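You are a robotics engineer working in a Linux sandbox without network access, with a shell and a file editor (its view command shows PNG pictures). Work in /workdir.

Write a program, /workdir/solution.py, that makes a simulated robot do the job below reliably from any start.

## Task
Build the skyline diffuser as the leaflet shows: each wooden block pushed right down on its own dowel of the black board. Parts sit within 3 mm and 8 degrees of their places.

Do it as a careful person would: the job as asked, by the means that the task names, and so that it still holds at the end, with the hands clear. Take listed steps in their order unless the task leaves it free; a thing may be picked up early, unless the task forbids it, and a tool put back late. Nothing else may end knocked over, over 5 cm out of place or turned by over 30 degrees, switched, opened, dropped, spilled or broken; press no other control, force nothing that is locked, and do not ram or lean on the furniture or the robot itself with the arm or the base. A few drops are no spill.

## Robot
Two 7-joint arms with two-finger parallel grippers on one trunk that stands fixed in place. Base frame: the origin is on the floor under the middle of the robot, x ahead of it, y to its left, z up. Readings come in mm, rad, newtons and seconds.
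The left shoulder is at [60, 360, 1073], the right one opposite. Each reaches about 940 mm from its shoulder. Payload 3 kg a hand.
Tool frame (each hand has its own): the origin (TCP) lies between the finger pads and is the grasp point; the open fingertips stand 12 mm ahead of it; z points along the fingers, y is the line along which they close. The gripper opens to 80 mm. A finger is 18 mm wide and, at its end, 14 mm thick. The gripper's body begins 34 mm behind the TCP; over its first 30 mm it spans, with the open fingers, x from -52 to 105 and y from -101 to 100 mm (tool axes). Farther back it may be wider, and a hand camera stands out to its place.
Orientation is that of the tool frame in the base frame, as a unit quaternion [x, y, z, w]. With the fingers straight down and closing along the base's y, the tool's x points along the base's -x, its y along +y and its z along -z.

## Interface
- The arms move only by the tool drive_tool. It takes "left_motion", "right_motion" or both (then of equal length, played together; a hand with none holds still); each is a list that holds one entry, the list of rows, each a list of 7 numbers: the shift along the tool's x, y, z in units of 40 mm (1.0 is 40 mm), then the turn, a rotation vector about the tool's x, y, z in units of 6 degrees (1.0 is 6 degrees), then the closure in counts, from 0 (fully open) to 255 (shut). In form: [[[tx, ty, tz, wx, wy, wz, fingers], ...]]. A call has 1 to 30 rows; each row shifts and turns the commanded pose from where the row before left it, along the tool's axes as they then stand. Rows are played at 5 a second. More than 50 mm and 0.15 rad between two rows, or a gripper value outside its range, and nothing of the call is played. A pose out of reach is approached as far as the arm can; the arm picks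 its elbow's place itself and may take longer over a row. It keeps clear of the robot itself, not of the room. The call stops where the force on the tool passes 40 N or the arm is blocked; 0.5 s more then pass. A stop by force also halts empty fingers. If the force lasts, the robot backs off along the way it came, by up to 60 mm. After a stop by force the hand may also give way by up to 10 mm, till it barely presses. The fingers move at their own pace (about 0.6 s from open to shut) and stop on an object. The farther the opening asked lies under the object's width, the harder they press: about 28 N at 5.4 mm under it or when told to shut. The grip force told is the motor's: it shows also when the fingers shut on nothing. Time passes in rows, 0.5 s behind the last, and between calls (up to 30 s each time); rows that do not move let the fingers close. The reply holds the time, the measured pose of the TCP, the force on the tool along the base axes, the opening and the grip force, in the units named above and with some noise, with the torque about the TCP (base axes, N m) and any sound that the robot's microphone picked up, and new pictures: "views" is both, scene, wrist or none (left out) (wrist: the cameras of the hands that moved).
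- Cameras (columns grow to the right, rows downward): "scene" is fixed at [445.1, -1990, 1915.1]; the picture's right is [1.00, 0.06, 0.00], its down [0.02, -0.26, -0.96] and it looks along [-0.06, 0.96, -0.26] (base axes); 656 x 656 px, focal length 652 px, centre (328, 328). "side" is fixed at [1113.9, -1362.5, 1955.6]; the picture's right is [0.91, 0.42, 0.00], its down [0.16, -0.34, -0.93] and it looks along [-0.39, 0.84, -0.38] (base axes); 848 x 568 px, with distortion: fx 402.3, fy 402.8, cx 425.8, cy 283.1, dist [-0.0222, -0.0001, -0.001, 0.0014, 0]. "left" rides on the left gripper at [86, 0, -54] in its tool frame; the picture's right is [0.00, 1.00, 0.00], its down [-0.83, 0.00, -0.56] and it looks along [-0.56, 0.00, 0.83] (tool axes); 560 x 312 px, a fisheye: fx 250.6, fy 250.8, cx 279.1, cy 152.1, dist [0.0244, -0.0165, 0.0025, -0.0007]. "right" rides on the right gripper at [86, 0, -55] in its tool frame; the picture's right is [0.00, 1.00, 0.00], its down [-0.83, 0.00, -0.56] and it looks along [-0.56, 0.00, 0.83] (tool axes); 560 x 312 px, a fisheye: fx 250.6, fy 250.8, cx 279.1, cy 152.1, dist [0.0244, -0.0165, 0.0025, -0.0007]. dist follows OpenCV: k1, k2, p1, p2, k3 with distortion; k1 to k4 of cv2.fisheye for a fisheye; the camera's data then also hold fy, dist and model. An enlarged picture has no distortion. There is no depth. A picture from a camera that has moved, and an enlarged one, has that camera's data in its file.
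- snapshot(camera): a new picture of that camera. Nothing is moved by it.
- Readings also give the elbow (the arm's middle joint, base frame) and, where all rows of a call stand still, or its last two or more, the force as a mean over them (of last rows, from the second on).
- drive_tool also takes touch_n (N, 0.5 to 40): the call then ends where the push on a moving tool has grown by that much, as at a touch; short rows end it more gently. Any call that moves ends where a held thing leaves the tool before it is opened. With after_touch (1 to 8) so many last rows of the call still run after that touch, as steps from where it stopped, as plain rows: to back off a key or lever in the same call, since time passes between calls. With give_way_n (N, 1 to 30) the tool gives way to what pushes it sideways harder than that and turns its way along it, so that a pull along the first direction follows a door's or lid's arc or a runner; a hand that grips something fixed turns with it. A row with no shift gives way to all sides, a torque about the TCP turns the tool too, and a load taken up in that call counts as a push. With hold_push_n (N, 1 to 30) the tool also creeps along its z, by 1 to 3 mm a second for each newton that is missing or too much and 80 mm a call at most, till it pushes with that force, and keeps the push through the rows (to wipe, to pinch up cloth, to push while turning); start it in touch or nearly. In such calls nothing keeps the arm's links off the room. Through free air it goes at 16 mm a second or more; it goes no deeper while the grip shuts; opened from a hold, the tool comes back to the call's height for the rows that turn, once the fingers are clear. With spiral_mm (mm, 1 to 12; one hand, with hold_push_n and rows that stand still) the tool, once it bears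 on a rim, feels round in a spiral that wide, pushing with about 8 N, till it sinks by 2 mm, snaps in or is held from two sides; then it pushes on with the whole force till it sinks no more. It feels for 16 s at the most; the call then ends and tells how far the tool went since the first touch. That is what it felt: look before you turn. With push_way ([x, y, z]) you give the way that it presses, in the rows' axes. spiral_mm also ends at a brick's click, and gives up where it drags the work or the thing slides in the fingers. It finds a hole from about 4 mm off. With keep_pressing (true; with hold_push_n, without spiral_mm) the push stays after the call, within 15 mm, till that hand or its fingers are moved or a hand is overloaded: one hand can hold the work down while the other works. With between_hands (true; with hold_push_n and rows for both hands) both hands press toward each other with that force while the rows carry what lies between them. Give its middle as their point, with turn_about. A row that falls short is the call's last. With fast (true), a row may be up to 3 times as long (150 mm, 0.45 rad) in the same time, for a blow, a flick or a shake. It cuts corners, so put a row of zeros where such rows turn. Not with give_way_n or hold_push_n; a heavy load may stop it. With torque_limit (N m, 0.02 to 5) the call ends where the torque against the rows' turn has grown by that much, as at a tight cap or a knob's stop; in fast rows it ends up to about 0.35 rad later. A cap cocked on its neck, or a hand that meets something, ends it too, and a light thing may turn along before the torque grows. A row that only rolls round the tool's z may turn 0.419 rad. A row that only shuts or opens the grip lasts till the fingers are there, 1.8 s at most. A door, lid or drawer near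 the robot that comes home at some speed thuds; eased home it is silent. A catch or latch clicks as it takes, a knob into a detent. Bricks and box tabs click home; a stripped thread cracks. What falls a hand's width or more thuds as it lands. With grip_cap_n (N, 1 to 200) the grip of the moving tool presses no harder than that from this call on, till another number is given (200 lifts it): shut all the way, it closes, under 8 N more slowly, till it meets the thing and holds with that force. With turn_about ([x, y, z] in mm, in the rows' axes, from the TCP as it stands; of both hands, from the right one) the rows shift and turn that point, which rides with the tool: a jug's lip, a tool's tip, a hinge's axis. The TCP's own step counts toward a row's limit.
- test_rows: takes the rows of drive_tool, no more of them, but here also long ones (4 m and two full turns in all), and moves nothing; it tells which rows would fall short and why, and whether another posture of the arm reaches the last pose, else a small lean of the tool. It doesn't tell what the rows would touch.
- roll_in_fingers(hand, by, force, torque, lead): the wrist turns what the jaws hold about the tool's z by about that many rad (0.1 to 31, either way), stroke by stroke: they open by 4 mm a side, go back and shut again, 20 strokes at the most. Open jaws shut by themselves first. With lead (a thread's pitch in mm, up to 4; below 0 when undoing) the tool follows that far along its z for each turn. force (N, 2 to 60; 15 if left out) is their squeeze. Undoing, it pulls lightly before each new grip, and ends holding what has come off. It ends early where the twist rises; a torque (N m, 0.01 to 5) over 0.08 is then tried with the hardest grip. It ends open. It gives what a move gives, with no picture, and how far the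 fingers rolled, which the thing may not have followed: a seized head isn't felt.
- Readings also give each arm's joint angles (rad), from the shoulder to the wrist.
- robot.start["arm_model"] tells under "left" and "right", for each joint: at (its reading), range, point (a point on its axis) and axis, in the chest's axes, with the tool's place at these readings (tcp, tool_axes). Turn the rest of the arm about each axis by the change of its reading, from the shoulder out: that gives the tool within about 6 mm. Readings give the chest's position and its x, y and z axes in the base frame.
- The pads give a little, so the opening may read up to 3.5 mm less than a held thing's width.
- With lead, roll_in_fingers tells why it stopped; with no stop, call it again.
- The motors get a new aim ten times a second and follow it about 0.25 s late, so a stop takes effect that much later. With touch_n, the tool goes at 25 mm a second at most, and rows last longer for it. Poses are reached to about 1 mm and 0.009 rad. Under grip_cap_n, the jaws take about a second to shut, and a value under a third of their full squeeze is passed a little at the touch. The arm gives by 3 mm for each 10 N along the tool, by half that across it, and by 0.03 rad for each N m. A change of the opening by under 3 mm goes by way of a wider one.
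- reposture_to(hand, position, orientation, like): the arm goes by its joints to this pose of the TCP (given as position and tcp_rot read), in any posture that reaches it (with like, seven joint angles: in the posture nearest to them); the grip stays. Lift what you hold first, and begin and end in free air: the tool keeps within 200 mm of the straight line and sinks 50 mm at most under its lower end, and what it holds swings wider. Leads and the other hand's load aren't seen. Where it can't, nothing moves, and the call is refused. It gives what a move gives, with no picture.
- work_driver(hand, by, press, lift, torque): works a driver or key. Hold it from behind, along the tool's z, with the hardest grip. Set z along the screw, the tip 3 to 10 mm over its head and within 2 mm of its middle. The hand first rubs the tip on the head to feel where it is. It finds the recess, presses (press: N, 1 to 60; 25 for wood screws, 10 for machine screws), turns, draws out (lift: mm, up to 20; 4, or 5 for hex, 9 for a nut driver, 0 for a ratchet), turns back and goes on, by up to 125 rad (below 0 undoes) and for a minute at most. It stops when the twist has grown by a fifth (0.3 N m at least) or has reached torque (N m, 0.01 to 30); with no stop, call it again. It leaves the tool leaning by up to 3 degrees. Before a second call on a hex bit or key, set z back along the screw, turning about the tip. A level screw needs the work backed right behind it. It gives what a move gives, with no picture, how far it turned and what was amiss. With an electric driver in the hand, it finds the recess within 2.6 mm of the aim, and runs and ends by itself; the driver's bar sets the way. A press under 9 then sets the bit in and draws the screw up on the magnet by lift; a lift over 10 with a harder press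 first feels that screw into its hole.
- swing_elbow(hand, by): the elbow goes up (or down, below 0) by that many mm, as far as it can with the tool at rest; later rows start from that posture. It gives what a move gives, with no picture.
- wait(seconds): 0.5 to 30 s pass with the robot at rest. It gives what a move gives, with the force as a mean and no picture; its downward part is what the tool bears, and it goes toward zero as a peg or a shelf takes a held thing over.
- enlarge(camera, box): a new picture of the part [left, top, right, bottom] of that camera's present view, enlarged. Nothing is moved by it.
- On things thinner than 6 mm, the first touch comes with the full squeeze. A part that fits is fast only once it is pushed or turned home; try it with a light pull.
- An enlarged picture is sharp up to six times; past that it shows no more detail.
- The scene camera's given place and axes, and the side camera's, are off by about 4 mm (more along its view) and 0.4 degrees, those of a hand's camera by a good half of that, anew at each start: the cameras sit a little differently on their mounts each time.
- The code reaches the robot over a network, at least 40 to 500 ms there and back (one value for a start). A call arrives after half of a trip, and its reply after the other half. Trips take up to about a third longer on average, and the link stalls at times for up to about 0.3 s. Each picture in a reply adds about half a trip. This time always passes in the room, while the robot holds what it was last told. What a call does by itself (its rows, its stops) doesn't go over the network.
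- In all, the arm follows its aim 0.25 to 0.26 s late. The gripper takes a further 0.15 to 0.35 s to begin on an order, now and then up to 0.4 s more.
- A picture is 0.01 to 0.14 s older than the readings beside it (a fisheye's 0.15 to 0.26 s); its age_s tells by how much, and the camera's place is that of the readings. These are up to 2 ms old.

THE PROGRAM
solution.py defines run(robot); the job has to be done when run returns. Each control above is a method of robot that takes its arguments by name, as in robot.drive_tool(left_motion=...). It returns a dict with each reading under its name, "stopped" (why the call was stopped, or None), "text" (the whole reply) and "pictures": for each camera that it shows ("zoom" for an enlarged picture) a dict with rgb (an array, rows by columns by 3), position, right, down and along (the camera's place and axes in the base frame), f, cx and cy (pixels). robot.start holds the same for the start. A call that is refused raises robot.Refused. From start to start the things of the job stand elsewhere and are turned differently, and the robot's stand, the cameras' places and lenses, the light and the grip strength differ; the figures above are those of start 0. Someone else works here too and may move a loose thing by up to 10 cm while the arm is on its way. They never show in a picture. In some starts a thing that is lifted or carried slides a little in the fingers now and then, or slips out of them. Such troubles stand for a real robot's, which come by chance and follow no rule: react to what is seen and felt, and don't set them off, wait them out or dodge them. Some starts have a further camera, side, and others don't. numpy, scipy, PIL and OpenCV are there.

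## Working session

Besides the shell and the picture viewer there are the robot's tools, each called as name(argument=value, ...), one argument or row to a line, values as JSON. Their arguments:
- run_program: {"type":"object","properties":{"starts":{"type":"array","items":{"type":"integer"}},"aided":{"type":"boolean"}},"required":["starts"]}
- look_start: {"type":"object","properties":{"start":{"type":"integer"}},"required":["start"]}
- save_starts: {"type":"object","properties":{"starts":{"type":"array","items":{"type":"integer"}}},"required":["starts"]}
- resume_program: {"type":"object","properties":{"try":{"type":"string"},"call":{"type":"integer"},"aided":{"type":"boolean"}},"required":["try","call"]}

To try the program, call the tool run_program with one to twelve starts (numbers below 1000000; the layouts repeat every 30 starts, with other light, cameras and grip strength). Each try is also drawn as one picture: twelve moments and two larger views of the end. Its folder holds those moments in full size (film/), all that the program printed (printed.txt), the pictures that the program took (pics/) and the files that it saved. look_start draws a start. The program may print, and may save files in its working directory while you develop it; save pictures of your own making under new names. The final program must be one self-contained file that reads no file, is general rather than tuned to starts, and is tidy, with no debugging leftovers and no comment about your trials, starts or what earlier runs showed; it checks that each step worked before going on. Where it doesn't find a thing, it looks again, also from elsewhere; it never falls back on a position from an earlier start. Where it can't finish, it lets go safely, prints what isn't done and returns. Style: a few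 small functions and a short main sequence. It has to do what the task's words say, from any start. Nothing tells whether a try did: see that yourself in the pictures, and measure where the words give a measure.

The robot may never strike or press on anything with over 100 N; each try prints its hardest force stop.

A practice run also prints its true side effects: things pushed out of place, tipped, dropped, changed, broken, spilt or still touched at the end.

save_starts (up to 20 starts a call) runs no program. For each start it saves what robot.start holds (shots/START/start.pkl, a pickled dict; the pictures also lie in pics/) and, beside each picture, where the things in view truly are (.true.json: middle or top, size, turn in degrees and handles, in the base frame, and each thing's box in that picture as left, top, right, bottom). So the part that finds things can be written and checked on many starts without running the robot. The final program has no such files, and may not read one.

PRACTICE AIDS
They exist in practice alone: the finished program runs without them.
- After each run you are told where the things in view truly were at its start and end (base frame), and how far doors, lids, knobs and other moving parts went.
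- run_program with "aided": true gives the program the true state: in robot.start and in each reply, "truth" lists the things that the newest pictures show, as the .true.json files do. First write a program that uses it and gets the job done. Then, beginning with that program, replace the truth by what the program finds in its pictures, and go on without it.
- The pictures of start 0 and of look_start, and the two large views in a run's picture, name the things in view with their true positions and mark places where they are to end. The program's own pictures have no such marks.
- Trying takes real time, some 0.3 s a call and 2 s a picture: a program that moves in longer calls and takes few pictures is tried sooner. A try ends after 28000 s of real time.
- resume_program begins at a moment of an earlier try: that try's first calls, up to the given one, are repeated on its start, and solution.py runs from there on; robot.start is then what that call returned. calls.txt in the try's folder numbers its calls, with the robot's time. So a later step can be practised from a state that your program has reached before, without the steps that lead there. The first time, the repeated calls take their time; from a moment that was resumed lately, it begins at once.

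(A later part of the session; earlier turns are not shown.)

View /workdir/runs/019_start145/film.png

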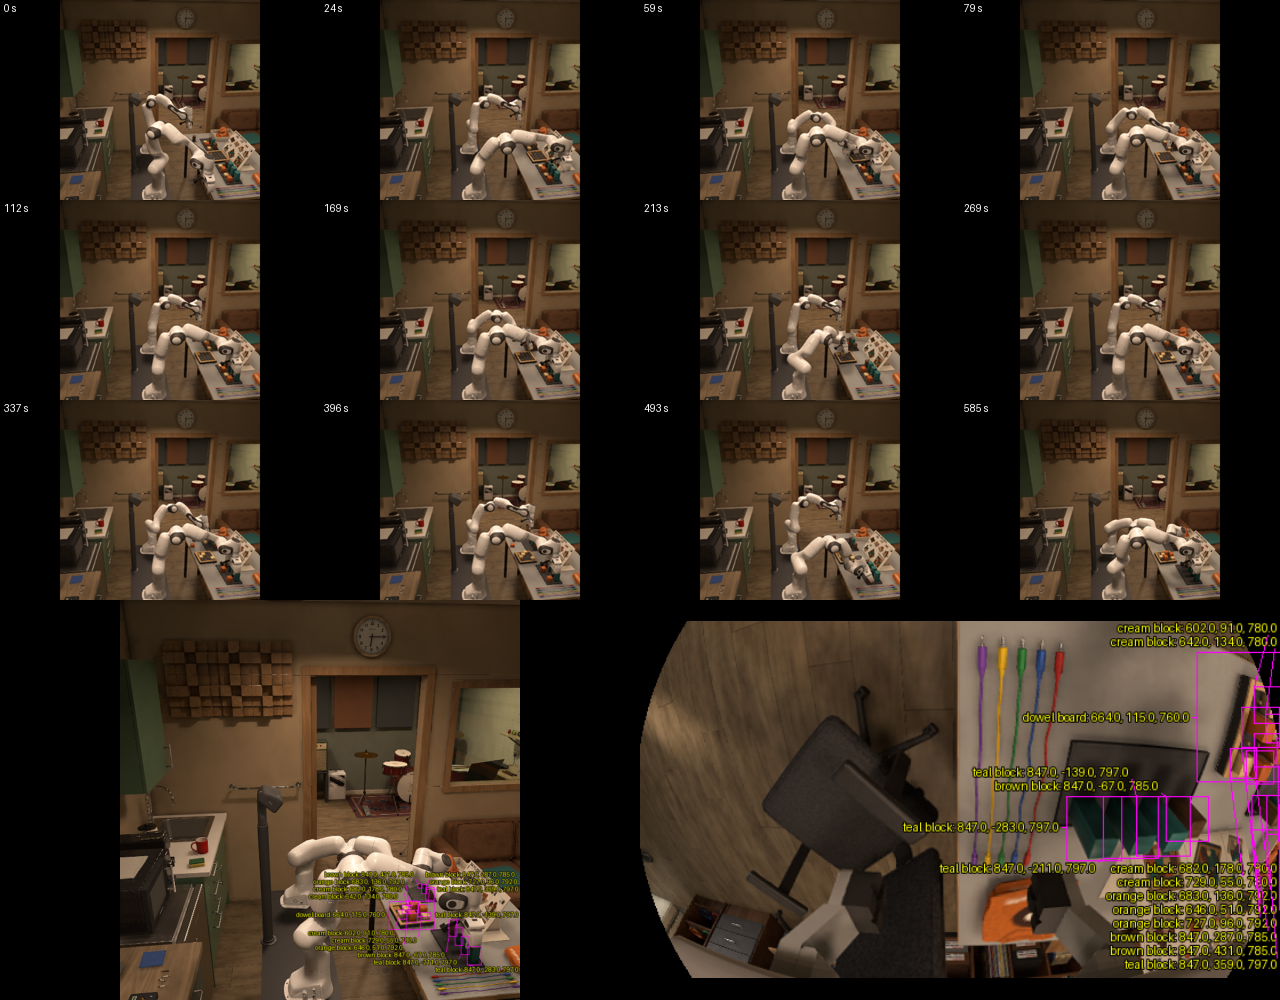

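```bash
cd /workdir; cat src/a_base.py src/c_arm.py
```

```text
"""Build the skyline diffuser: every block goes down on its dowel, shortest blocks first.

The board is drawn near, the hand cameras are calibrated on it, and each block is then found,
gripped, measured in the fingers and lowered on its dowel by touch. Units are mm, degrees and N.
Poses are 4 x 4 matrices in the base frame unless a name says otherwise.
"""
import itertools
from dataclasses import dataclass
from functools import cached_property

import cv2
import numpy as np
from numpy.linalg import inv, norm
from scipy.linalg import block_diag
from scipy.optimize import linear_sum_assignment
from scipy.spatial.transform import Rotation

# The kit: the leaflet's steps with each block's height, and its plan "from above".
HEIGHT = {"cream": 30, "orange": 55, "brown": 80, "teal": 105}
PLAN = [["teal", "brown", "orange", "cream"],
        ["cream", "orange", "brown", "teal"],
        ["brown", "cream", "teal", "orange"],
        ["plate", "teal", "cream", "brown"]]
CELLS = {(row, col): kind for row, line in enumerate(PLAN) for col, kind in enumerate(line) if kind in HEIGHT}
PLATE = (3, 0)
WIDTH, PITCH = 40, 41.5
BOARD_HALF, RAIL_INSIDE = 100, 83.4
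FLOOR, RAIL_TOP, DOWEL_TIP = 25, 33, 41  # heights over the board's foot

# The table: its height, the strip that is worked on, and where both arms reach the whole board.
TABLE = 740
WORK_X, WORK_Y = (545, 945), (-650, 700)
BOARD_X = 660

SIDES = {"left": 1, "right": -1}


class Mishap(Exception):
    """A step did not work out; the table has to be looked at again."""


# ---------------------------------------------------------------- geometry

def frame(position=(0, 0, 0), turn=(0, 0, 0)):
    """A pose from a position and a rotation vector."""
    pose = np.eye(4)
    pose[:3, :3] = Rotation.from_rotvec(np.array(turn, float), degrees=True).as_matrix()
    pose[:3, 3] = position
    return pose


def level(position, yaw):
    return frame(position, (0, 0, yaw))


def pointing_down(position, yaw=0, lean=0):
    """A tool pose: at yaw 0 the camera is on the robot's side, and lean swings the fingers ahead."""
    return level(position, yaw) @ frame(turn=(0, 180 - lean, 0))


def shifted(pose, by):
    return frame(by) @ pose


def at_height(pose, z):
    return shifted(pose, (0, 0, z - pose[2, 3]))


def apply(pose, points):
    return np.asarray(points, float) @ pose[:3, :3].T + pose[:3, 3]


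def heading(vector):
    return np.degrees(np.arctan2(vector[1], vector[0]))


def wrap(angle, period=360):
    return (angle + period / 2) % period - period / 2


def turn_between(first, second):
    """The rotation vector from one pose to another, in the first one's axes."""
    return Rotation.from_matrix(first[:3, :3].T @ second[:3, :3]).as_rotvec(degrees=True)


def cell_centre(cell):
    """Where a cell's dowel stands, in the board's frame."""
    return np.array([(1.5 - cell[0]) * PITCH, (1.5 - cell[1]) * PITCH, FLOOR])


CORNERS = np.array(list(itertools.product((-1, 1), repeat=3)))
QUARTER_TURNS = [level((0, 0, 0), yaw) for yaw in (0, 90, 180, 270)]
UPSIDE_DOWN = frame(turn=(180, 0, 0))


@dataclass(eq=False)
class Box:
    pose: np.ndarray  # of its middle
    half: np.ndarray

    @classmethod
    def between(cls, pose, low, high):
        return cls(pose @ frame(np.add(low, high) / 2), np.abs(np.subtract(high, low)) / 2)

    def corners(self, margin=0):
        return apply(self.pose, CORNERS * (self.half + margin))

    def column(self):
        """An upright box of great height around this one."""
        return Box.between(np.eye(4), self.corners().min(0) - (0, 0, 2000), self.corners().max(0) + (0, 0, 2000))


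def hidden(points, eye, boxes, margin):
    """Which of the points lie behind one of the boxes, or in it, as seen from eye."""
    poses, half = np.array([box.pose for box in boxes]), np.array([box.half for box in boxes])[:, None] + margin
    start = (eye - poses[:, None, :3, 3]) @ poses[:, :3, :3]
    rays = (points - eye) @ poses[:, :3, :3] + 1e-9
    near, far = (-half - start) / rays, (half - start) / rays
    enters, leaves = np.minimum(near, far).max(2), np.maximum(near, far).min(2)
    return ((enters < leaves) & (enters < 1) & (leaves > 0)).any(0)


def gaps(firsts, seconds):
    """For every pair of boxes, their widest separation along a face normal or a pair of edges."""
    a, b = np.array([box.pose for box in firsts])[:, None], np.array([box.pose for box in seconds])[None]
    a, b = np.broadcast_arrays(a, b)
    axes_a, axes_b = a[..., :3, :3].swapaxes(-1, -2), b[..., :3, :3].swapaxes(-1, -2)
    crossed = np.cross(axes_a[:, :, :, None], axes_b[:, :, None]).reshape(*a.shape[:2], 9, 3)
    length = norm(crossed, axis=-1, keepdims=True)
    crossed = np.where(length > 1e-3, crossed / np.maximum(length, 1e-3), axes_a[:, :, :1])
    axes = np.concatenate([axes_a, axes_b, crossed], axis=2)
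    spread = (np.abs(axes @ a[..., :3, :3]) * np.array([box.half for box in firsts])[:, None, None]).sum(-1)
    spread += (np.abs(axes @ b[..., :3, :3]) * np.array([box.half for box in seconds])[None, :, None]).sum(-1)
    return (np.abs(axes @ (b - a)[..., :3, 3:])[..., 0] - spread).max(-1)


@dataclass(eq=False)
class Block:
    kind: str
    pose: np.ndarray  # of its middle, with z pointing away from the hole
    sure: bool = True  # if not, it needs a close look

    @property
    def half(self):
        return np.array([WIDTH, WIDTH, HEIGHT[self.kind]]) / 2

    @property
    def box(self):
        return Box(self.pose, self.half)

    @property
    def top(self):
        return self.box.corners()[:, 2].max()

    @property
    def bottom(self):
        return self.box.corners()[:, 2].min()

    @property
    def stands(self):
        """Whether it is on end, either way up."""
        return abs(self.pose[2, 2]) > 0.98

    @property
    def rests_flat(self):
        """Whether one of its faces lies on the table or on a mat."""
        return np.abs(self.pose[2, :3]).max() > 0.98 and self.bottom < TABLE + 12

    def width_in(self, tool):
        """Its width between the fingers of a hand in this pose."""
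        return 2 * self.half[np.abs(tool[:3, 1] @ self.pose[:3, :3]).argmax()]

    @property
    def shape(self):
        """Its six faces, less a little for the eased edges; corners run clockwise as seen from outside."""
        square = np.array([(1, -1, -1), (1, -1, 1), (1, 1, 1), (1, 1, -1)])
        faces = [np.roll(side, axis, axis=1) for axis in range(3) for side in (square, -square[::-1])]
        return [face * (self.half - 0.3) for face in faces]


def seated_block(board, cell):
    return Block(CELLS[cell], board @ frame(cell_centre(cell) + (0, 0, HEIGHT[CELLS[cell]] / 2)))


def board_box(board, top=RAIL_TOP):
    return Box.between(board, (-BOARD_HALF, -BOARD_HALF, 0), (BOARD_HALF, BOARD_HALF, top))


def wood_boxes(board):
    """What is not black on the board: its rails, its dowels and its plate."""
    rail = ((RAIL_INSIDE, -BOARD_HALF, 0), (BOARD_HALF, BOARD_HALF, RAIL_TOP))
    dowels = [Box.between(board @ frame(cell_centre(cell)), (-4, -4, 0), (4, 4, DOWEL_TIP - FLOOR)) for cell in CELLS]
    plate = Box.between(board @ frame(cell_centre(PLATE)), (-18, -18, 0), (18, 18, 2))
    return [Box.between(board @ turn, *rail) for turn in QUARTER_TURNS] + dowels + [plate]


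def finger_boxes(tool, opening):
    """Each finger as three steps, since it thickens toward the hand."""
    steps = ((12, -4, 14), (-4, -16, 19), (-16, -34, 24.5))
    return [Box.between(tool, (-9.5, side * opening / 2, low), (9.5, side * (opening / 2 + thick), high))
            for side in (-1, 1) for low, high, thick in steps]


def hand_boxes(tool, opening):
    """The fingers, the gripper's body, what stands out from it on both sides, and the wrist."""
    parts = (((-21, -102, -34), (21, 102, -64)), ((-32, -104, -64), (32, 104, -105)),
             ((-55, -32, -34), (-21, 32, -90)), ((68, -17, -48), (105, 17, -92)), ((-58, -58, -100), (58, 58, -230)))
    return finger_boxes(tool, opening) + [Box.between(tool, low, high) for low, high in parts]


# ---------------------------------------------------------------- the arms

class Arm:
    """One arm with its gripper and camera.

    aim is the pose that it was last told to take, and load the block that it holds, in the tool's frame.
    """

    def __init__(self, robot, side):
        self.robot, self.side = robot, side
        self.read(robot.start)
        self.aim, self.first_joints = self.pose, self.joints
        self.fingers = 0
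        self.load = None
        self.shoulder = np.add(robot.start["chest position"], robot.start["arm_model"][side]["point"][1])
        self.camera = Camera(inv(self.pose) @ camera_pose(robot.start["pictures"][side]))

    def read(self, reply):
        self.pose = frame(reply[f"{self.side}_position"])
        self.pose[:3, :3] = Rotation.from_quat(reply[f"{self.side}_tcp_rot"]).as_matrix()
        self.opening, self.joints = reply[f"{self.side}_grip_width"], list(reply[f"{self.side}_joint angles"])

    def twist(self, tool):
        """How far the hand is turned from the arm's own direction, in the sense of its last joint."""
        turned = heading(tool[:3, 1]) - 90 - heading(tool[:3, 3] - self.shoulder)
        return wrap(SIDES[self.side] * turned + 45) - 45

    def spare_reach(self, tool):
        """How much farther the wrist could be from the shoulder with the tool in this pose."""
        along = tool[:3, 2]
        out = tool[:3, 3] - 207 * along - self.shoulder
        return 719 - np.hypot(out @ along, norm(np.cross(out, along)) - 88)

    def within_reach(self, tool):
        """This pose, drawn toward the shoulder as far as needed."""
        while self.spare_reach(tool) < 20:
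            tool = shifted(tool, 0.01 * (self.shoulder - tool[:3, 3]))
        return tool

    def boxes(self, tool):
        """What the hand and its load take up at this pose."""
        return hand_boxes(tool, self.opening) + ([Box(tool @ self.load.pose, self.load.half)] if self.load else [])

    def between(self, start, end, step):
        """Poses along a straight move, on which the hand turns the way that its last joint allows."""
        swing = wrap(heading(end[:3, 3] - self.shoulder) - heading(start[:3, 3] - self.shoulder))
        yaw = SIDES[self.side] * (self.twist(end) - self.twist(start)) + swing
        tilt = turn_between(start, level((0, 0, 0), -yaw) @ end)
        shift = end[:3, 3] - start[:3, 3]
        count = int(np.ceil(max(norm(shift) / step, (abs(yaw) + norm(tilt)) / 7.5, 1)))
        upright = frame(-start[:3, 3]) @ start
        return [level(start[:3, 3] + part * shift, part * yaw) @ upright @ frame(turn=part * tilt)
                for part in np.arange(1, count + 1) / count]

    def rows(self, poses):
        return [[*np.round((inv(last) @ pose)[:3, 3] / 40, 6).tolist(),
                 *np.round(turn_between(last, pose) / 6, 5).tolist(), self.fingers]
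                for last, pose in zip([self.aim] + poses, poses)]

    def route(self, goals, step):
        """Poses that lead from goal to goal, with a short halt at each."""
        legs = [(start, end) for start, end in zip([self.aim, *goals], goals) if norm(end - start) > 1e-6]
        return [pose for start, end in legs for pose in self.between(start, end, step) + [end]] or [goals[-1]]

    def play(self, poses, **options):
        """Drive through these poses; returns why the call was stopped, if it was."""
        reply = self.robot.drive_tool(**{f"{self.side}_motion": [self.rows(poses)]}, **options)
        self.read(reply)
        self.aim = poses[-1]
        if self.load and abs(self.opening - self.load.width_in(np.eye(4))) > 9:
            self.load, self.aim = None, self.pose
            raise Mishap("a block slipped out of the fingers")
        return reply["stopped"]

    def trust_reading(self):
        """Bring aim within the arm's usual error of where the tool really is."""
        off = self.aim[:3, 3] - self.pose[:3, 3]
        turned = np.clip(turn_between(self.pose, self.aim), -0.45, 0.45)
        self.aim = shifted(self.pose, np.clip(off, -0.9, 0.9)) @ frame(turn=turned)

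    def go(self, *goals, step=35, **options):
        """Move straight from goal to goal; returns why the move was stopped, if it was."""
        poses = self.route(goals, step)
        for first in range(0, len(poses), 30):
            stopped = self.play(poses[first:first + 30], **options)
            if stopped:
                self.aim = self.pose
                return stopped
        self.trust_reading()
        return None

    def move(self, *goals, step=35):
        """A move through free air, which has to arrive."""
        stopped = self.go(*goals, step=step)
        if not stopped and norm((self.pose - goals[-1])[:3, 3]) > 5:
            stopped = self.go(goals[-1], step=step)
        if stopped or norm((self.pose - goals[-1])[:3, 3]) > 8:
            raise Mishap(f"the {self.side} arm did not arrive: {stopped or 'out of reach'}")

    def feel_down(self, goal, beyond=0, force=6, step=6):
        """Go down slowly to the goal, or beyond it, till something is touched; returns the height left over."""
        self.go(shifted(goal, (0, 0, -beyond)), step=step, touch_n=force)
        return self.pose[2, 3] - goal[2, 3]

    def rise(self, z):
        return at_height(self.aim, max(z, self.aim[2, 3]))

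    def can_follow(self, *goals):
        legs = [self.between(start, end, 100) for start, end in zip([self.aim, *goals], goals)]
        poses = [pose for leg in legs for pose in leg[::-(len(leg) // 6 + 1)][::-1]]
        return "fall short" not in self.robot.test_rows(**{f"{self.side}_motion": [self.rows(poses)]})["text"]

    @property
    def wound_up(self):
        """Whether the first and the third joint have turned far against each other."""
        return abs(self.joints[2]) > 1.5

    def unwind(self):
        self.read(self.robot.reposture_to(hand=self.side, position=self.aim[:3, 3].tolist(), like=self.first_joints,
                                          orientation=Rotation.from_matrix(self.aim[:3, :3]).as_quat().tolist()))
        self.trust_reading()

    def push_down(self, force, rows=5, **options):
        down = (self.aim[:3, :3].T @ (0, 0, -1)).round(4).tolist()
        self.play([self.aim] * rows, hold_push_n=force, push_way=down, **options)
        self.aim = self.pose

    def open(self, opening):
        fingers = round(255 * max(1 - opening / 80, 0))
        if fingers != self.fingers:
            self.load, self.fingers = None, fingers
            self.play([self.aim] * 2)

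    def shut(self, **options):
        self.fingers = 255
        self.play([self.aim] * 3, **options)

    def look(self, half_width=190):
        """A sharp picture of the middle of the camera's field."""
        box = [280 - half_width, max(156 - half_width, 0), 280 + half_width, min(156 + half_width, 312)]
        return View(self.robot.enlarge(camera=self.side, box=box)["pictures"]["zoom"], self.camera, self.opening)


# ---------------------------------------------------------------- choosing grips

PLAY, SEAT_PLAY = 10, 5  # how much wider than a block the fingers open, on the table and on the board
LEAST_GAP = 1.5
FURNITURE = [Box.between(np.eye(4), (300, -900, 600), (1300, 900, TABLE)),
             Box.between(np.eye(4), (WORK_X[1] + 5, -900, TABLE), (1300, 900, TABLE + 70)),
             Box.between(np.eye(4), (WORK_X[1] + 45, -900, TABLE), (1300, 900, TABLE + 280))]


@dataclass(eq=False)
class Grip:
    cost: float
    pose: np.ndarray  # of the tool, in the block's frame


def fitting(kind, grips):
    """The grips in which nothing but the pads comes near the block."""
    block = Block(kind, np.eye(4))
    hands = [hand_boxes(grip.pose, block.width_in(grip.pose) + PLAY) for grip in grips]
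    return [grip for grip, hand in zip(grips, hands) if gaps(hand, [block.box]).min() > 3]


def firm_grips(kind):
    """Ways to hold a block across: by its top, or else from any side."""
    half = HEIGHT[kind] / 2
    grips = [Grip(0.3 * abs(lean) + 1.5 * (8 - depth) + 2 * back, pointing_down((-back, 0, half - depth), 0, lean))
             for lean in (-10, 0, 10, 20, 30) for depth in (8, 5, 2) for back in (0, 4)]
    grips += [Grip(40 + 0.1 * abs(z) + 0.3 * abs(x), pointing_down((x, 0, z), 0, sign * lean))
              for sign in (-1, 1) for lean in (35, 45, 55, 70, 90, 110, 125, 135, 145, 170)
              for x in (0, -10 * sign) for z in (half - 6, 0.4 * half, 0, -0.4 * half, 6 - half)]
    return fitting(kind, grips)


def fingertip_grips(kind):
    """Ways to pinch a block where there is no room for a firm grip; a short one also by its two ends."""
    faces = [(np.eye(4), HEIGHT[kind] / 2, 360)]
    faces += [(frame(turn=(turn, 0, 0)), WIDTH / 2, 90) for turn in (-90, 90) if HEIGHT[kind] + PLAY < 80]
    grips = [Grip(0.5 * abs(z) + 0.3 * abs(x), face @ pointing_down((x, 0, z), 0, lean) @ frame((0, 0, -12)))
             for face, half, leans in faces for lean in range(0, leans, 15)
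             for x in (-14.5, 0, 14.5) for z in np.linspace(5.5 - half, half - 5.5, 5)]
    return fitting(kind, grips)


FIRM_GRIPS = {kind: firm_grips(kind) for kind in HEIGHT}
FINGERTIP_GRIPS = {kind: fingertip_grips(kind) for kind in HEIGHT}


def over(tool, z):
    """The pose at height z from which the fingers reach this one without moving along the line on which they close."""
    way = (0, 0, 1) - tool[2, 1] * tool[:3, 1]
    return shifted(tool, way * (z - tool[2, 3]) / way[2])


def tool_cost(arm, tool, opening, obstacles):
    """How awkward a tool pose is for this arm; infinite if it is out of reach or would hit something."""
    reach = min(arm.spare_reach(tool), arm.spare_reach(at_height(tool, TABLE + 240)) + 5)
    twist = arm.twist(tool)
    if reach < 8 or not -170 < twist < 105:
        return np.inf
    on_the_way = [over(tool, tool[2, 3] + up) for up in (25, 55, 90) if abs(tool[2, 1]) > 0.05]
    gap = min(gaps(hand_boxes(pose, opening), obstacles).min() for pose in [tool] + on_the_way)
    if gap < LEAST_GAP:
        return np.inf
    return 4 * max(7 - gap, 0) + 0.5 * max(35 - reach, 0) + 0.08 * abs(twist) + 30 * max(tool[2, 2] + 0.8, 0)


def holds(arms, block, obstacles, grips=None, play=PLAY):
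    """For each arm and grip with which this block can be held where it is: the cost and the tool's pose."""
    near = FURNITURE + [box for box in obstacles if norm((box.pose - block.pose)[:2, 3]) < 230 + norm(box.half[:2])]
    found = {}
    for grip in grips or FIRM_GRIPS[block.kind]:
        tools = [block.pose @ turn @ grip.pose for turn in QUARTER_TURNS]
        for arm, tool in itertools.product(arms, [tool for tool in tools if tool[2, 2] < -0.49]):
            total = grip.cost / 2 + tool_cost(arm, tool, block.width_in(tool) + play, near)
            if total < found.get((arm, grip), (np.inf,))[0]:
                found[arm, grip] = (total, tool)
    return found


@dataclass
class Trip:
    """A block's way in one grip to its goal: a cell of the board, or else a place on the table."""
    cost: float
    arm: Arm
    block: Block
    grip: np.ndarray  # the tool's pose in the block's frame
    goal: np.ndarray
    cell: tuple

    @property
    def pick(self):
        return self.block.pose @ self.grip

    @property
    def put(self):
        return self.goal @ self.grip


def trips(block, picks, puts, cell=None):
    """The trips that the holds at both ends allow, cheapest first."""
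    found = []
    for key in filter(puts.__contains__, picks):
        (pick_cost, pick), (put_cost, put) = picks[key], puts[key]
        grip = inv(block.pose) @ pick
        found.append(Trip(pick_cost + put_cost, key[0], block, grip, put @ inv(grip), cell))
    return sorted(found, key=lambda trip: trip.cost)
```

```bash
cd /workdir; cat src/e_job.py
```

```text
# ---------------------------------------------------------------- the work

# Where the left hand looks from, as x, y, yaw and lean; the right hand's places are their mirror images.
FIRST_LOOKS = [(735, 90, 0, -5), (735, 290, 0, -5), (735, 490, 0, -5)]
MORE_LOOKS = [(760, 520, -75, 0), (760, 200, -75, 0), (740, 120, 60, 0), (740, 400, 60, 0)]
CLEARANCE = 16
HALF_ON = 7  # a block that stands no prouder than this has its dowel in its hole


class Job:
    def __init__(self, robot):
        self.arms = [Arm(robot, side) for side in SIDES]
        self.table = Table()
        self.calibrated = False
        self.origin = None  # where the block in hand came from
        self.setbacks = 0  # mishaps since a block was last seated

    # ------------------------------------------------------------ getting about

    def park(self, arm):
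        home = pointing_down((660, 490 * SIDES[arm.side], TABLE + 320))
        if norm((arm.aim - home)[:3, 3]) > 20:
            arm.move(arm.rise(TABLE + 220), home)

    def take_turn(self, arm):
        """Get the other arm out of this one's way, and this one into a posture in which it reaches well."""
        for other in self.arms:
            if other is not arm:
                self.park(other)
        if arm.wound_up:
            self.park(arm)
            arm.unwind()

    def clear_height(self, arm, start, end):
        """How high the tool has to go between two poses: with a load as low as is safe, else over everything."""
        poses = [start] + arm.between(start, end, 25)
        moving = [box for pose in poses for box in arm.boxes(at_height(pose, 0))]
        fixed = FURNITURE[:1] + self.table.boxes()
        bottoms, tops = [box.corners()[:, 2].min() for box in moving], [box.corners()[:, 2].max() for box in fixed]
        near = gaps(moving, [box.column() for box in fixed]) < (CLEARANCE if arm.load else np.inf)
        return np.subtract.outer(tops, bottoms).T[near].max() + CLEARANCE

    def retreat(self, arm):
        arm.move(arm.rise(self.clear_height(arm, arm.aim, arm.aim)), step=25)

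    def travel(self, arm, tool):
        """Go up as far as needed, and across to above this tool pose."""
        height = max(self.clear_height(arm, arm.aim, tool), tool[2, 3] + 20)
        arm.move(arm.rise(height), at_height(tool, max(height, arm.aim[2, 3])), at_height(tool, height), step=30)

    def let_go(self, arm, opening):
        arm.open(opening)
        self.retreat(arm)

    # ------------------------------------------------------------ getting ready

    def look_around(self, stands):
        views = []
        for arm in self.arms:
            self.take_turn(arm)
            arm.open(80)
            side = SIDES[arm.side]
            for x, y, yaw, lean in stands:
                arm.move(arm.rise(TABLE + 220), pointing_down((x, y * side, TABLE + 330), yaw * side, lean))
                views.append(arm.look())
        return views

    def survey(self):
        """Find the board and the blocks on the table; after a setback, from more sides."""
        self.table.views = self.look_around(FIRST_LOOKS + MORE_LOOKS * (self.setbacks > 1))
        self.table.find_board()
        self.table.find_resting_blocks()

    def look_closer(self):
        """Seek the blocks that are still missing, and inspect those that lie or have turned up anew."""
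        table = self.table
        if any(map(table.missing, HEIGHT)):
            table.views += self.look_around(MORE_LOOKS * (self.setbacks <= 1))
            table.find_resting_blocks()
            table.find_other_blocks()
        for block in [block for block in table.loose if not block.sure and (self.setbacks or not block.stands)]:
            self.inspect(block)
        for block in table.loose:
            block.sure = True

    def inspect(self, block):
        place, views = block.pose[:3, 3], []
        arm = min(self.arms, key=lambda arm: norm(arm.shoulder - place))
        self.take_turn(arm)
        for yaw in (-75, 0, 75):
            tool = pointing_down((0, 0, 0), heading(place - arm.shoulder) + yaw, 10)
            tool = arm.within_reach(shifted(tool, place - apply(tool @ arm.camera.place, (0, 0, 300))))
            tool = at_height(tool, max(tool[2, 3], self.table.skyline() + 40))
            arm.move(arm.rise(tool[2, 3]), tool)
            views.append(arm.look(80))
        self.table.examine(views, block)

    def draw_board_near(self):
        """Slide the board toward the robot by its near rail, since the far dowels are out of reach."""
        table, board = self.table, self.table.board
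        ahead = [b for b in table.loose if abs(b.pose[1, 3] - board[1, 3]) < 150 and b.pose[0, 3] < board[0, 3]]
        way = max([BOARD_X] + [block.pose[0, 3] + 170 for block in ahead]) - board[0, 3]
        arm = self.arms[0 if board[1, 3] > 0 else 1]
        facing = min((board @ turn for turn in QUARTER_TURNS), key=lambda pose: abs(heading(pose[:3, 0])))
        grip = facing @ pointing_down((-(BOARD_HALF + RAIL_INSIDE) / 2, 0, FLOOR + 13), -90 * SIDES[arm.side])
        if way > -25 or gaps(hand_boxes(grip, 34), FURNITURE + [b.box for b in table.blocks()]).min() < 3:
            return False
        self.take_turn(arm)
        arm.open(34)
        self.travel(arm, grip)
        if arm.feel_down(shifted(grip, (0, 0, 15))) > 4 or arm.feel_down(grip, 5, 4, 3) > 4:
            raise Mishap("the hand met something at the board's rail")
        arm.move(shifted(arm.aim, (0, 0, 1.5)))
        arm.shut(grip_cap_n=6)
        arm.shut(grip_cap_n=200)
        if not 12 < arm.opening < 20:
            raise Mishap("the board's rail was missed")
        arm.go(shifted(arm.aim, (way, 0, 0)), step=12)
        table.board = shifted(board, ((arm.pose - grip)[0, 3], 0, 0))
        self.let_go(arm, 34)
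        return True

    def calibrate(self, arm):
        """Find how the camera really sits on the hand, from pictures of the board from several sides."""
        table, views = self.table, []
        self.take_turn(arm)
        arm.open(80)
        for yaw, lean, back, z in ((-65, 0, 20, 160), (0, 25, 70, 150), (-20, -15, -10, 190), (50, 0, 20, 160)):
            stand = level(table.board[:3, 3], yaw * SIDES[arm.side]) @ pointing_down((-back, 0, z), 0, lean)
            arm.move(arm.rise(TABLE + 160), arm.within_reach(stand))
            views.append(arm.look(150))
        arm.camera.correction = np.eye(4)
        board, share = fit_board(views, table.board, table.seated, [block.box for block in table.loose],
                                 (6, 5, 4, 3, 2, 1.5, 1, 1, 1), camera_slack=(3, 3, 4, 0.4, 0.4, 0.4))
        if share < 0.7:
            arm.camera.correction = np.eye(4)
            raise Mishap("a camera could not be calibrated on the board")
        table.board = board

    def free_hands(self):
        """Put back what a hand still holds, and get both hands open and clear."""
        for arm in self.arms:
            if arm.load:
                self.set_down(arm, self.origin)
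            if arm.fingers == 255:
                arm.open(arm.opening + PLAY)
            arm.go(arm.rise(TABLE + 220), step=25)

    def get_ready(self):
        self.free_hands()
        self.survey()
        if self.draw_board_near() or not self.calibrated:
            for arm in self.arms * (not self.calibrated):
                self.calibrate(arm)
            self.calibrated = True
            self.survey()
        self.look_closer()

    # ------------------------------------------------------------ one block's trip

    def choose(self, kind):
        """The best trip that the arm can follow."""
        for trip in itertools.islice(possible_trips(self.arms, self.table, kind), 60):
            self.take_turn(trip.arm)
            over_pick, over_put = at_height(trip.pick, TABLE + 220), at_height(trip.put, TABLE + 220)
            if trip.arm.can_follow(over_pick, trip.pick, over_pick, over_put, trip.put):
                return trip
        raise Mishap(f"no way was found to handle the next {kind} block")

    def pick(self, trip):
        """Look at the block from close by and grip it."""
        arm, block, width = trip.arm, trip.block, trip.block.width_in(trip.pick)
        block.sure = False
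        self.table.tried.append(trip.pick)
        arm.open(width + PLAY)
        self.travel(arm, trip.pick)
        view = arm.look()
        if self.table.confirm(view, block) and shows_hole(view, block, 1, self.table.boxes(block, FLOOR)):
            raise Mishap(f"the {block.kind} block is the wrong way up")
        arm.move(over(trip.pick, arm.aim[2, 3]))
        if arm.feel_down(trip.pick) > 3:
            raise Mishap("the hand met something beside the block")
        if not self.table.confirm(arm.look(160), block):
            raise Mishap(f"the {block.kind} block is not between the fingers")
        arm.shut()
        if not -4 < arm.opening - width < 3:
            raise Mishap(f"the {block.kind} block was not gripped")
        arm.load, self.origin = Block(block.kind, inv(arm.pose) @ block.pose), block.pose
        arm.load.pose[1, 3] = 0
        self.table.loose.remove(block)

    def measure_load(self, arm):
        """Look at how the block now sits in the fingers; returns that picture, and whether it was recognised."""
        view = arm.look(160)
        pose, share = held_pose(view, arm.load)
        if share > 0.6:
            arm.load.pose = pose
        return view, share > 0.6

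    def set_down(self, arm, goal):
        """Put the held block on the table in this pose, and let go."""
        self.travel(arm, goal @ inv(arm.load.pose))
        self.measure_load(arm)
        tool = goal @ inv(arm.load.pose)
        self.travel(arm, tool)
        if arm.feel_down(shifted(tool, (0, 0, 12))) > 5:
            raise Mishap("the block met something on its way down")
        arm.feel_down(tool, 15, 4, 3)
        self.table.loose.append(Block(arm.load.kind, shifted(goal, (arm.pose - tool)[:3, 3] * (1, 1, 0))))
        self.let_go(arm, arm.load.width_in(np.eye(4)) + PLAY)

    def aim_at(self, trip):
        """Look at the held block and the board together; returns the tool's pose with the block seated."""
        arm, table = trip.arm, self.table
        before_board = apply(level(table.board[:3, 3], heading(trip.put[:3, 1]) - 90), (-25, 0, 0))
        self.travel(arm, shifted(trip.put, before_board - trip.put[:3, 3]))
        view, recognised = self.measure_load(arm)
        hiders = arm.boxes(view.tool)[-1:] + [block.box for block in table.loose]
        board, share = fit_board([view], table.board, table.seated, hiders)
        if share < 0.6 or not recognised:
            raise Mishap("the board is not where it was" if recognised else "the block sits askew in the fingers")
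        table.board = board
        tools = [seated_block(board, trip.cell).pose @ turn @ inv(arm.load.pose) for turn in QUARTER_TURNS]
        tool = min(tools, key=lambda tool: norm(turn_between(tool, trip.put)))
        if gaps(hand_boxes(tool, WIDTH), table.boxes(board_top=RAIL_TOP)).min() < -2 or arm.spare_reach(tool) < 0:
            raise Mishap("the block has slid too far in the fingers")
        return tool

    def lower(self, arm, tool, cell, spread):
        """Feel the held block over its dowel, trying on a ring around the aim as well; tells whether it went on."""
        beside = [HEIGHT[CELLS[other]] for other in self.table.seated if np.abs(np.subtract(other, cell)).max() == 1]
        self.travel(arm, tool)
        arm.feel_down(shifted(tool, (0, 0, max([DOWEL_TIP - FLOOR] + beside) + 5)))
        ring = [apply(level((0, 0, 0), yaw), (spread, 0, 0)) for yaw in (180, 0, 60, 240, 120, 300)]
        proud = arm.feel_down(tool, 5, 8, 4)
        for nudge in ring if spread else ring[:1]:
            if proud > HALF_ON:
                arm.move(arm.rise(arm.pose[2, 3] + 4), at_height(shifted(tool, nudge), arm.pose[2, 3] + 4))
                proud = arm.feel_down(shifted(tool, nudge), 5, 8, 4)
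        return proud <= HALF_ON

    def seat(self, trip):
        """Push the held block right down on its dowel, let go, and see that it is down."""
        arm, cell = trip.arm, trip.cell
        if not any(self.lower(arm, self.aim_at(trip), cell, spread) for spread in (0, 2, 3.5)):
            raise Mishap(f"the {trip.block.kind} block would not go on its dowel")
        arm.push_down(15)
        self.table.seated.add(cell)
        self.let_go(arm, WIDTH + SEAT_PLAY)
        if not self.table.is_seated([arm.look()], cell):
            self.table.seated.remove(cell)
            raise Mishap(f"the {trip.block.kind} block does not look right down")
        self.setbacks, self.table.tried = 0, []

    def add_block(self, kind):
        """Make trips until one more block of this kind is on the board."""
        for _ in range(12):
            trip = self.choose(kind)
            self.pick(trip)
            if trip.cell:
                return self.seat(trip)
            self.set_down(trip.arm, trip.goal)
        raise Mishap(f"no {kind} block could be brought to its dowel")

    def build(self):
        for kind in HEIGHT:
            while self.table.open_cells(kind):
                self.add_block(kind)
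        for arm in self.arms:
            self.park(arm)

    def give_up(self):
        """Lower whatever is still held until it rests, let go, and tell what is left to do."""
        for arm in self.arms:
            if arm.load:
                arm.load = None
                arm.feel_down(at_height(arm.aim, TABLE), force=4)
            arm.open(arm.opening + PLAY)
            arm.go(arm.rise(TABLE + 260), step=25)
        left = [f"{len(self.table.open_cells(kind))} {kind}" for kind in HEIGHT if self.table.open_cells(kind)]
        print("Not done; blocks that are not on their dowels:", ", ".join(left) or "none")


def run(robot):
    job = Job(robot)
    while job.setbacks < 6:
        try:
            job.get_ready()
            job.build()
            print("All blocks are down on their dowels.")
            return
        except (Mishap, robot.Refused) as mishap:
            print(f"Looking again, since {mishap}.")
            job.setbacks += 1
    job.give_up()
```

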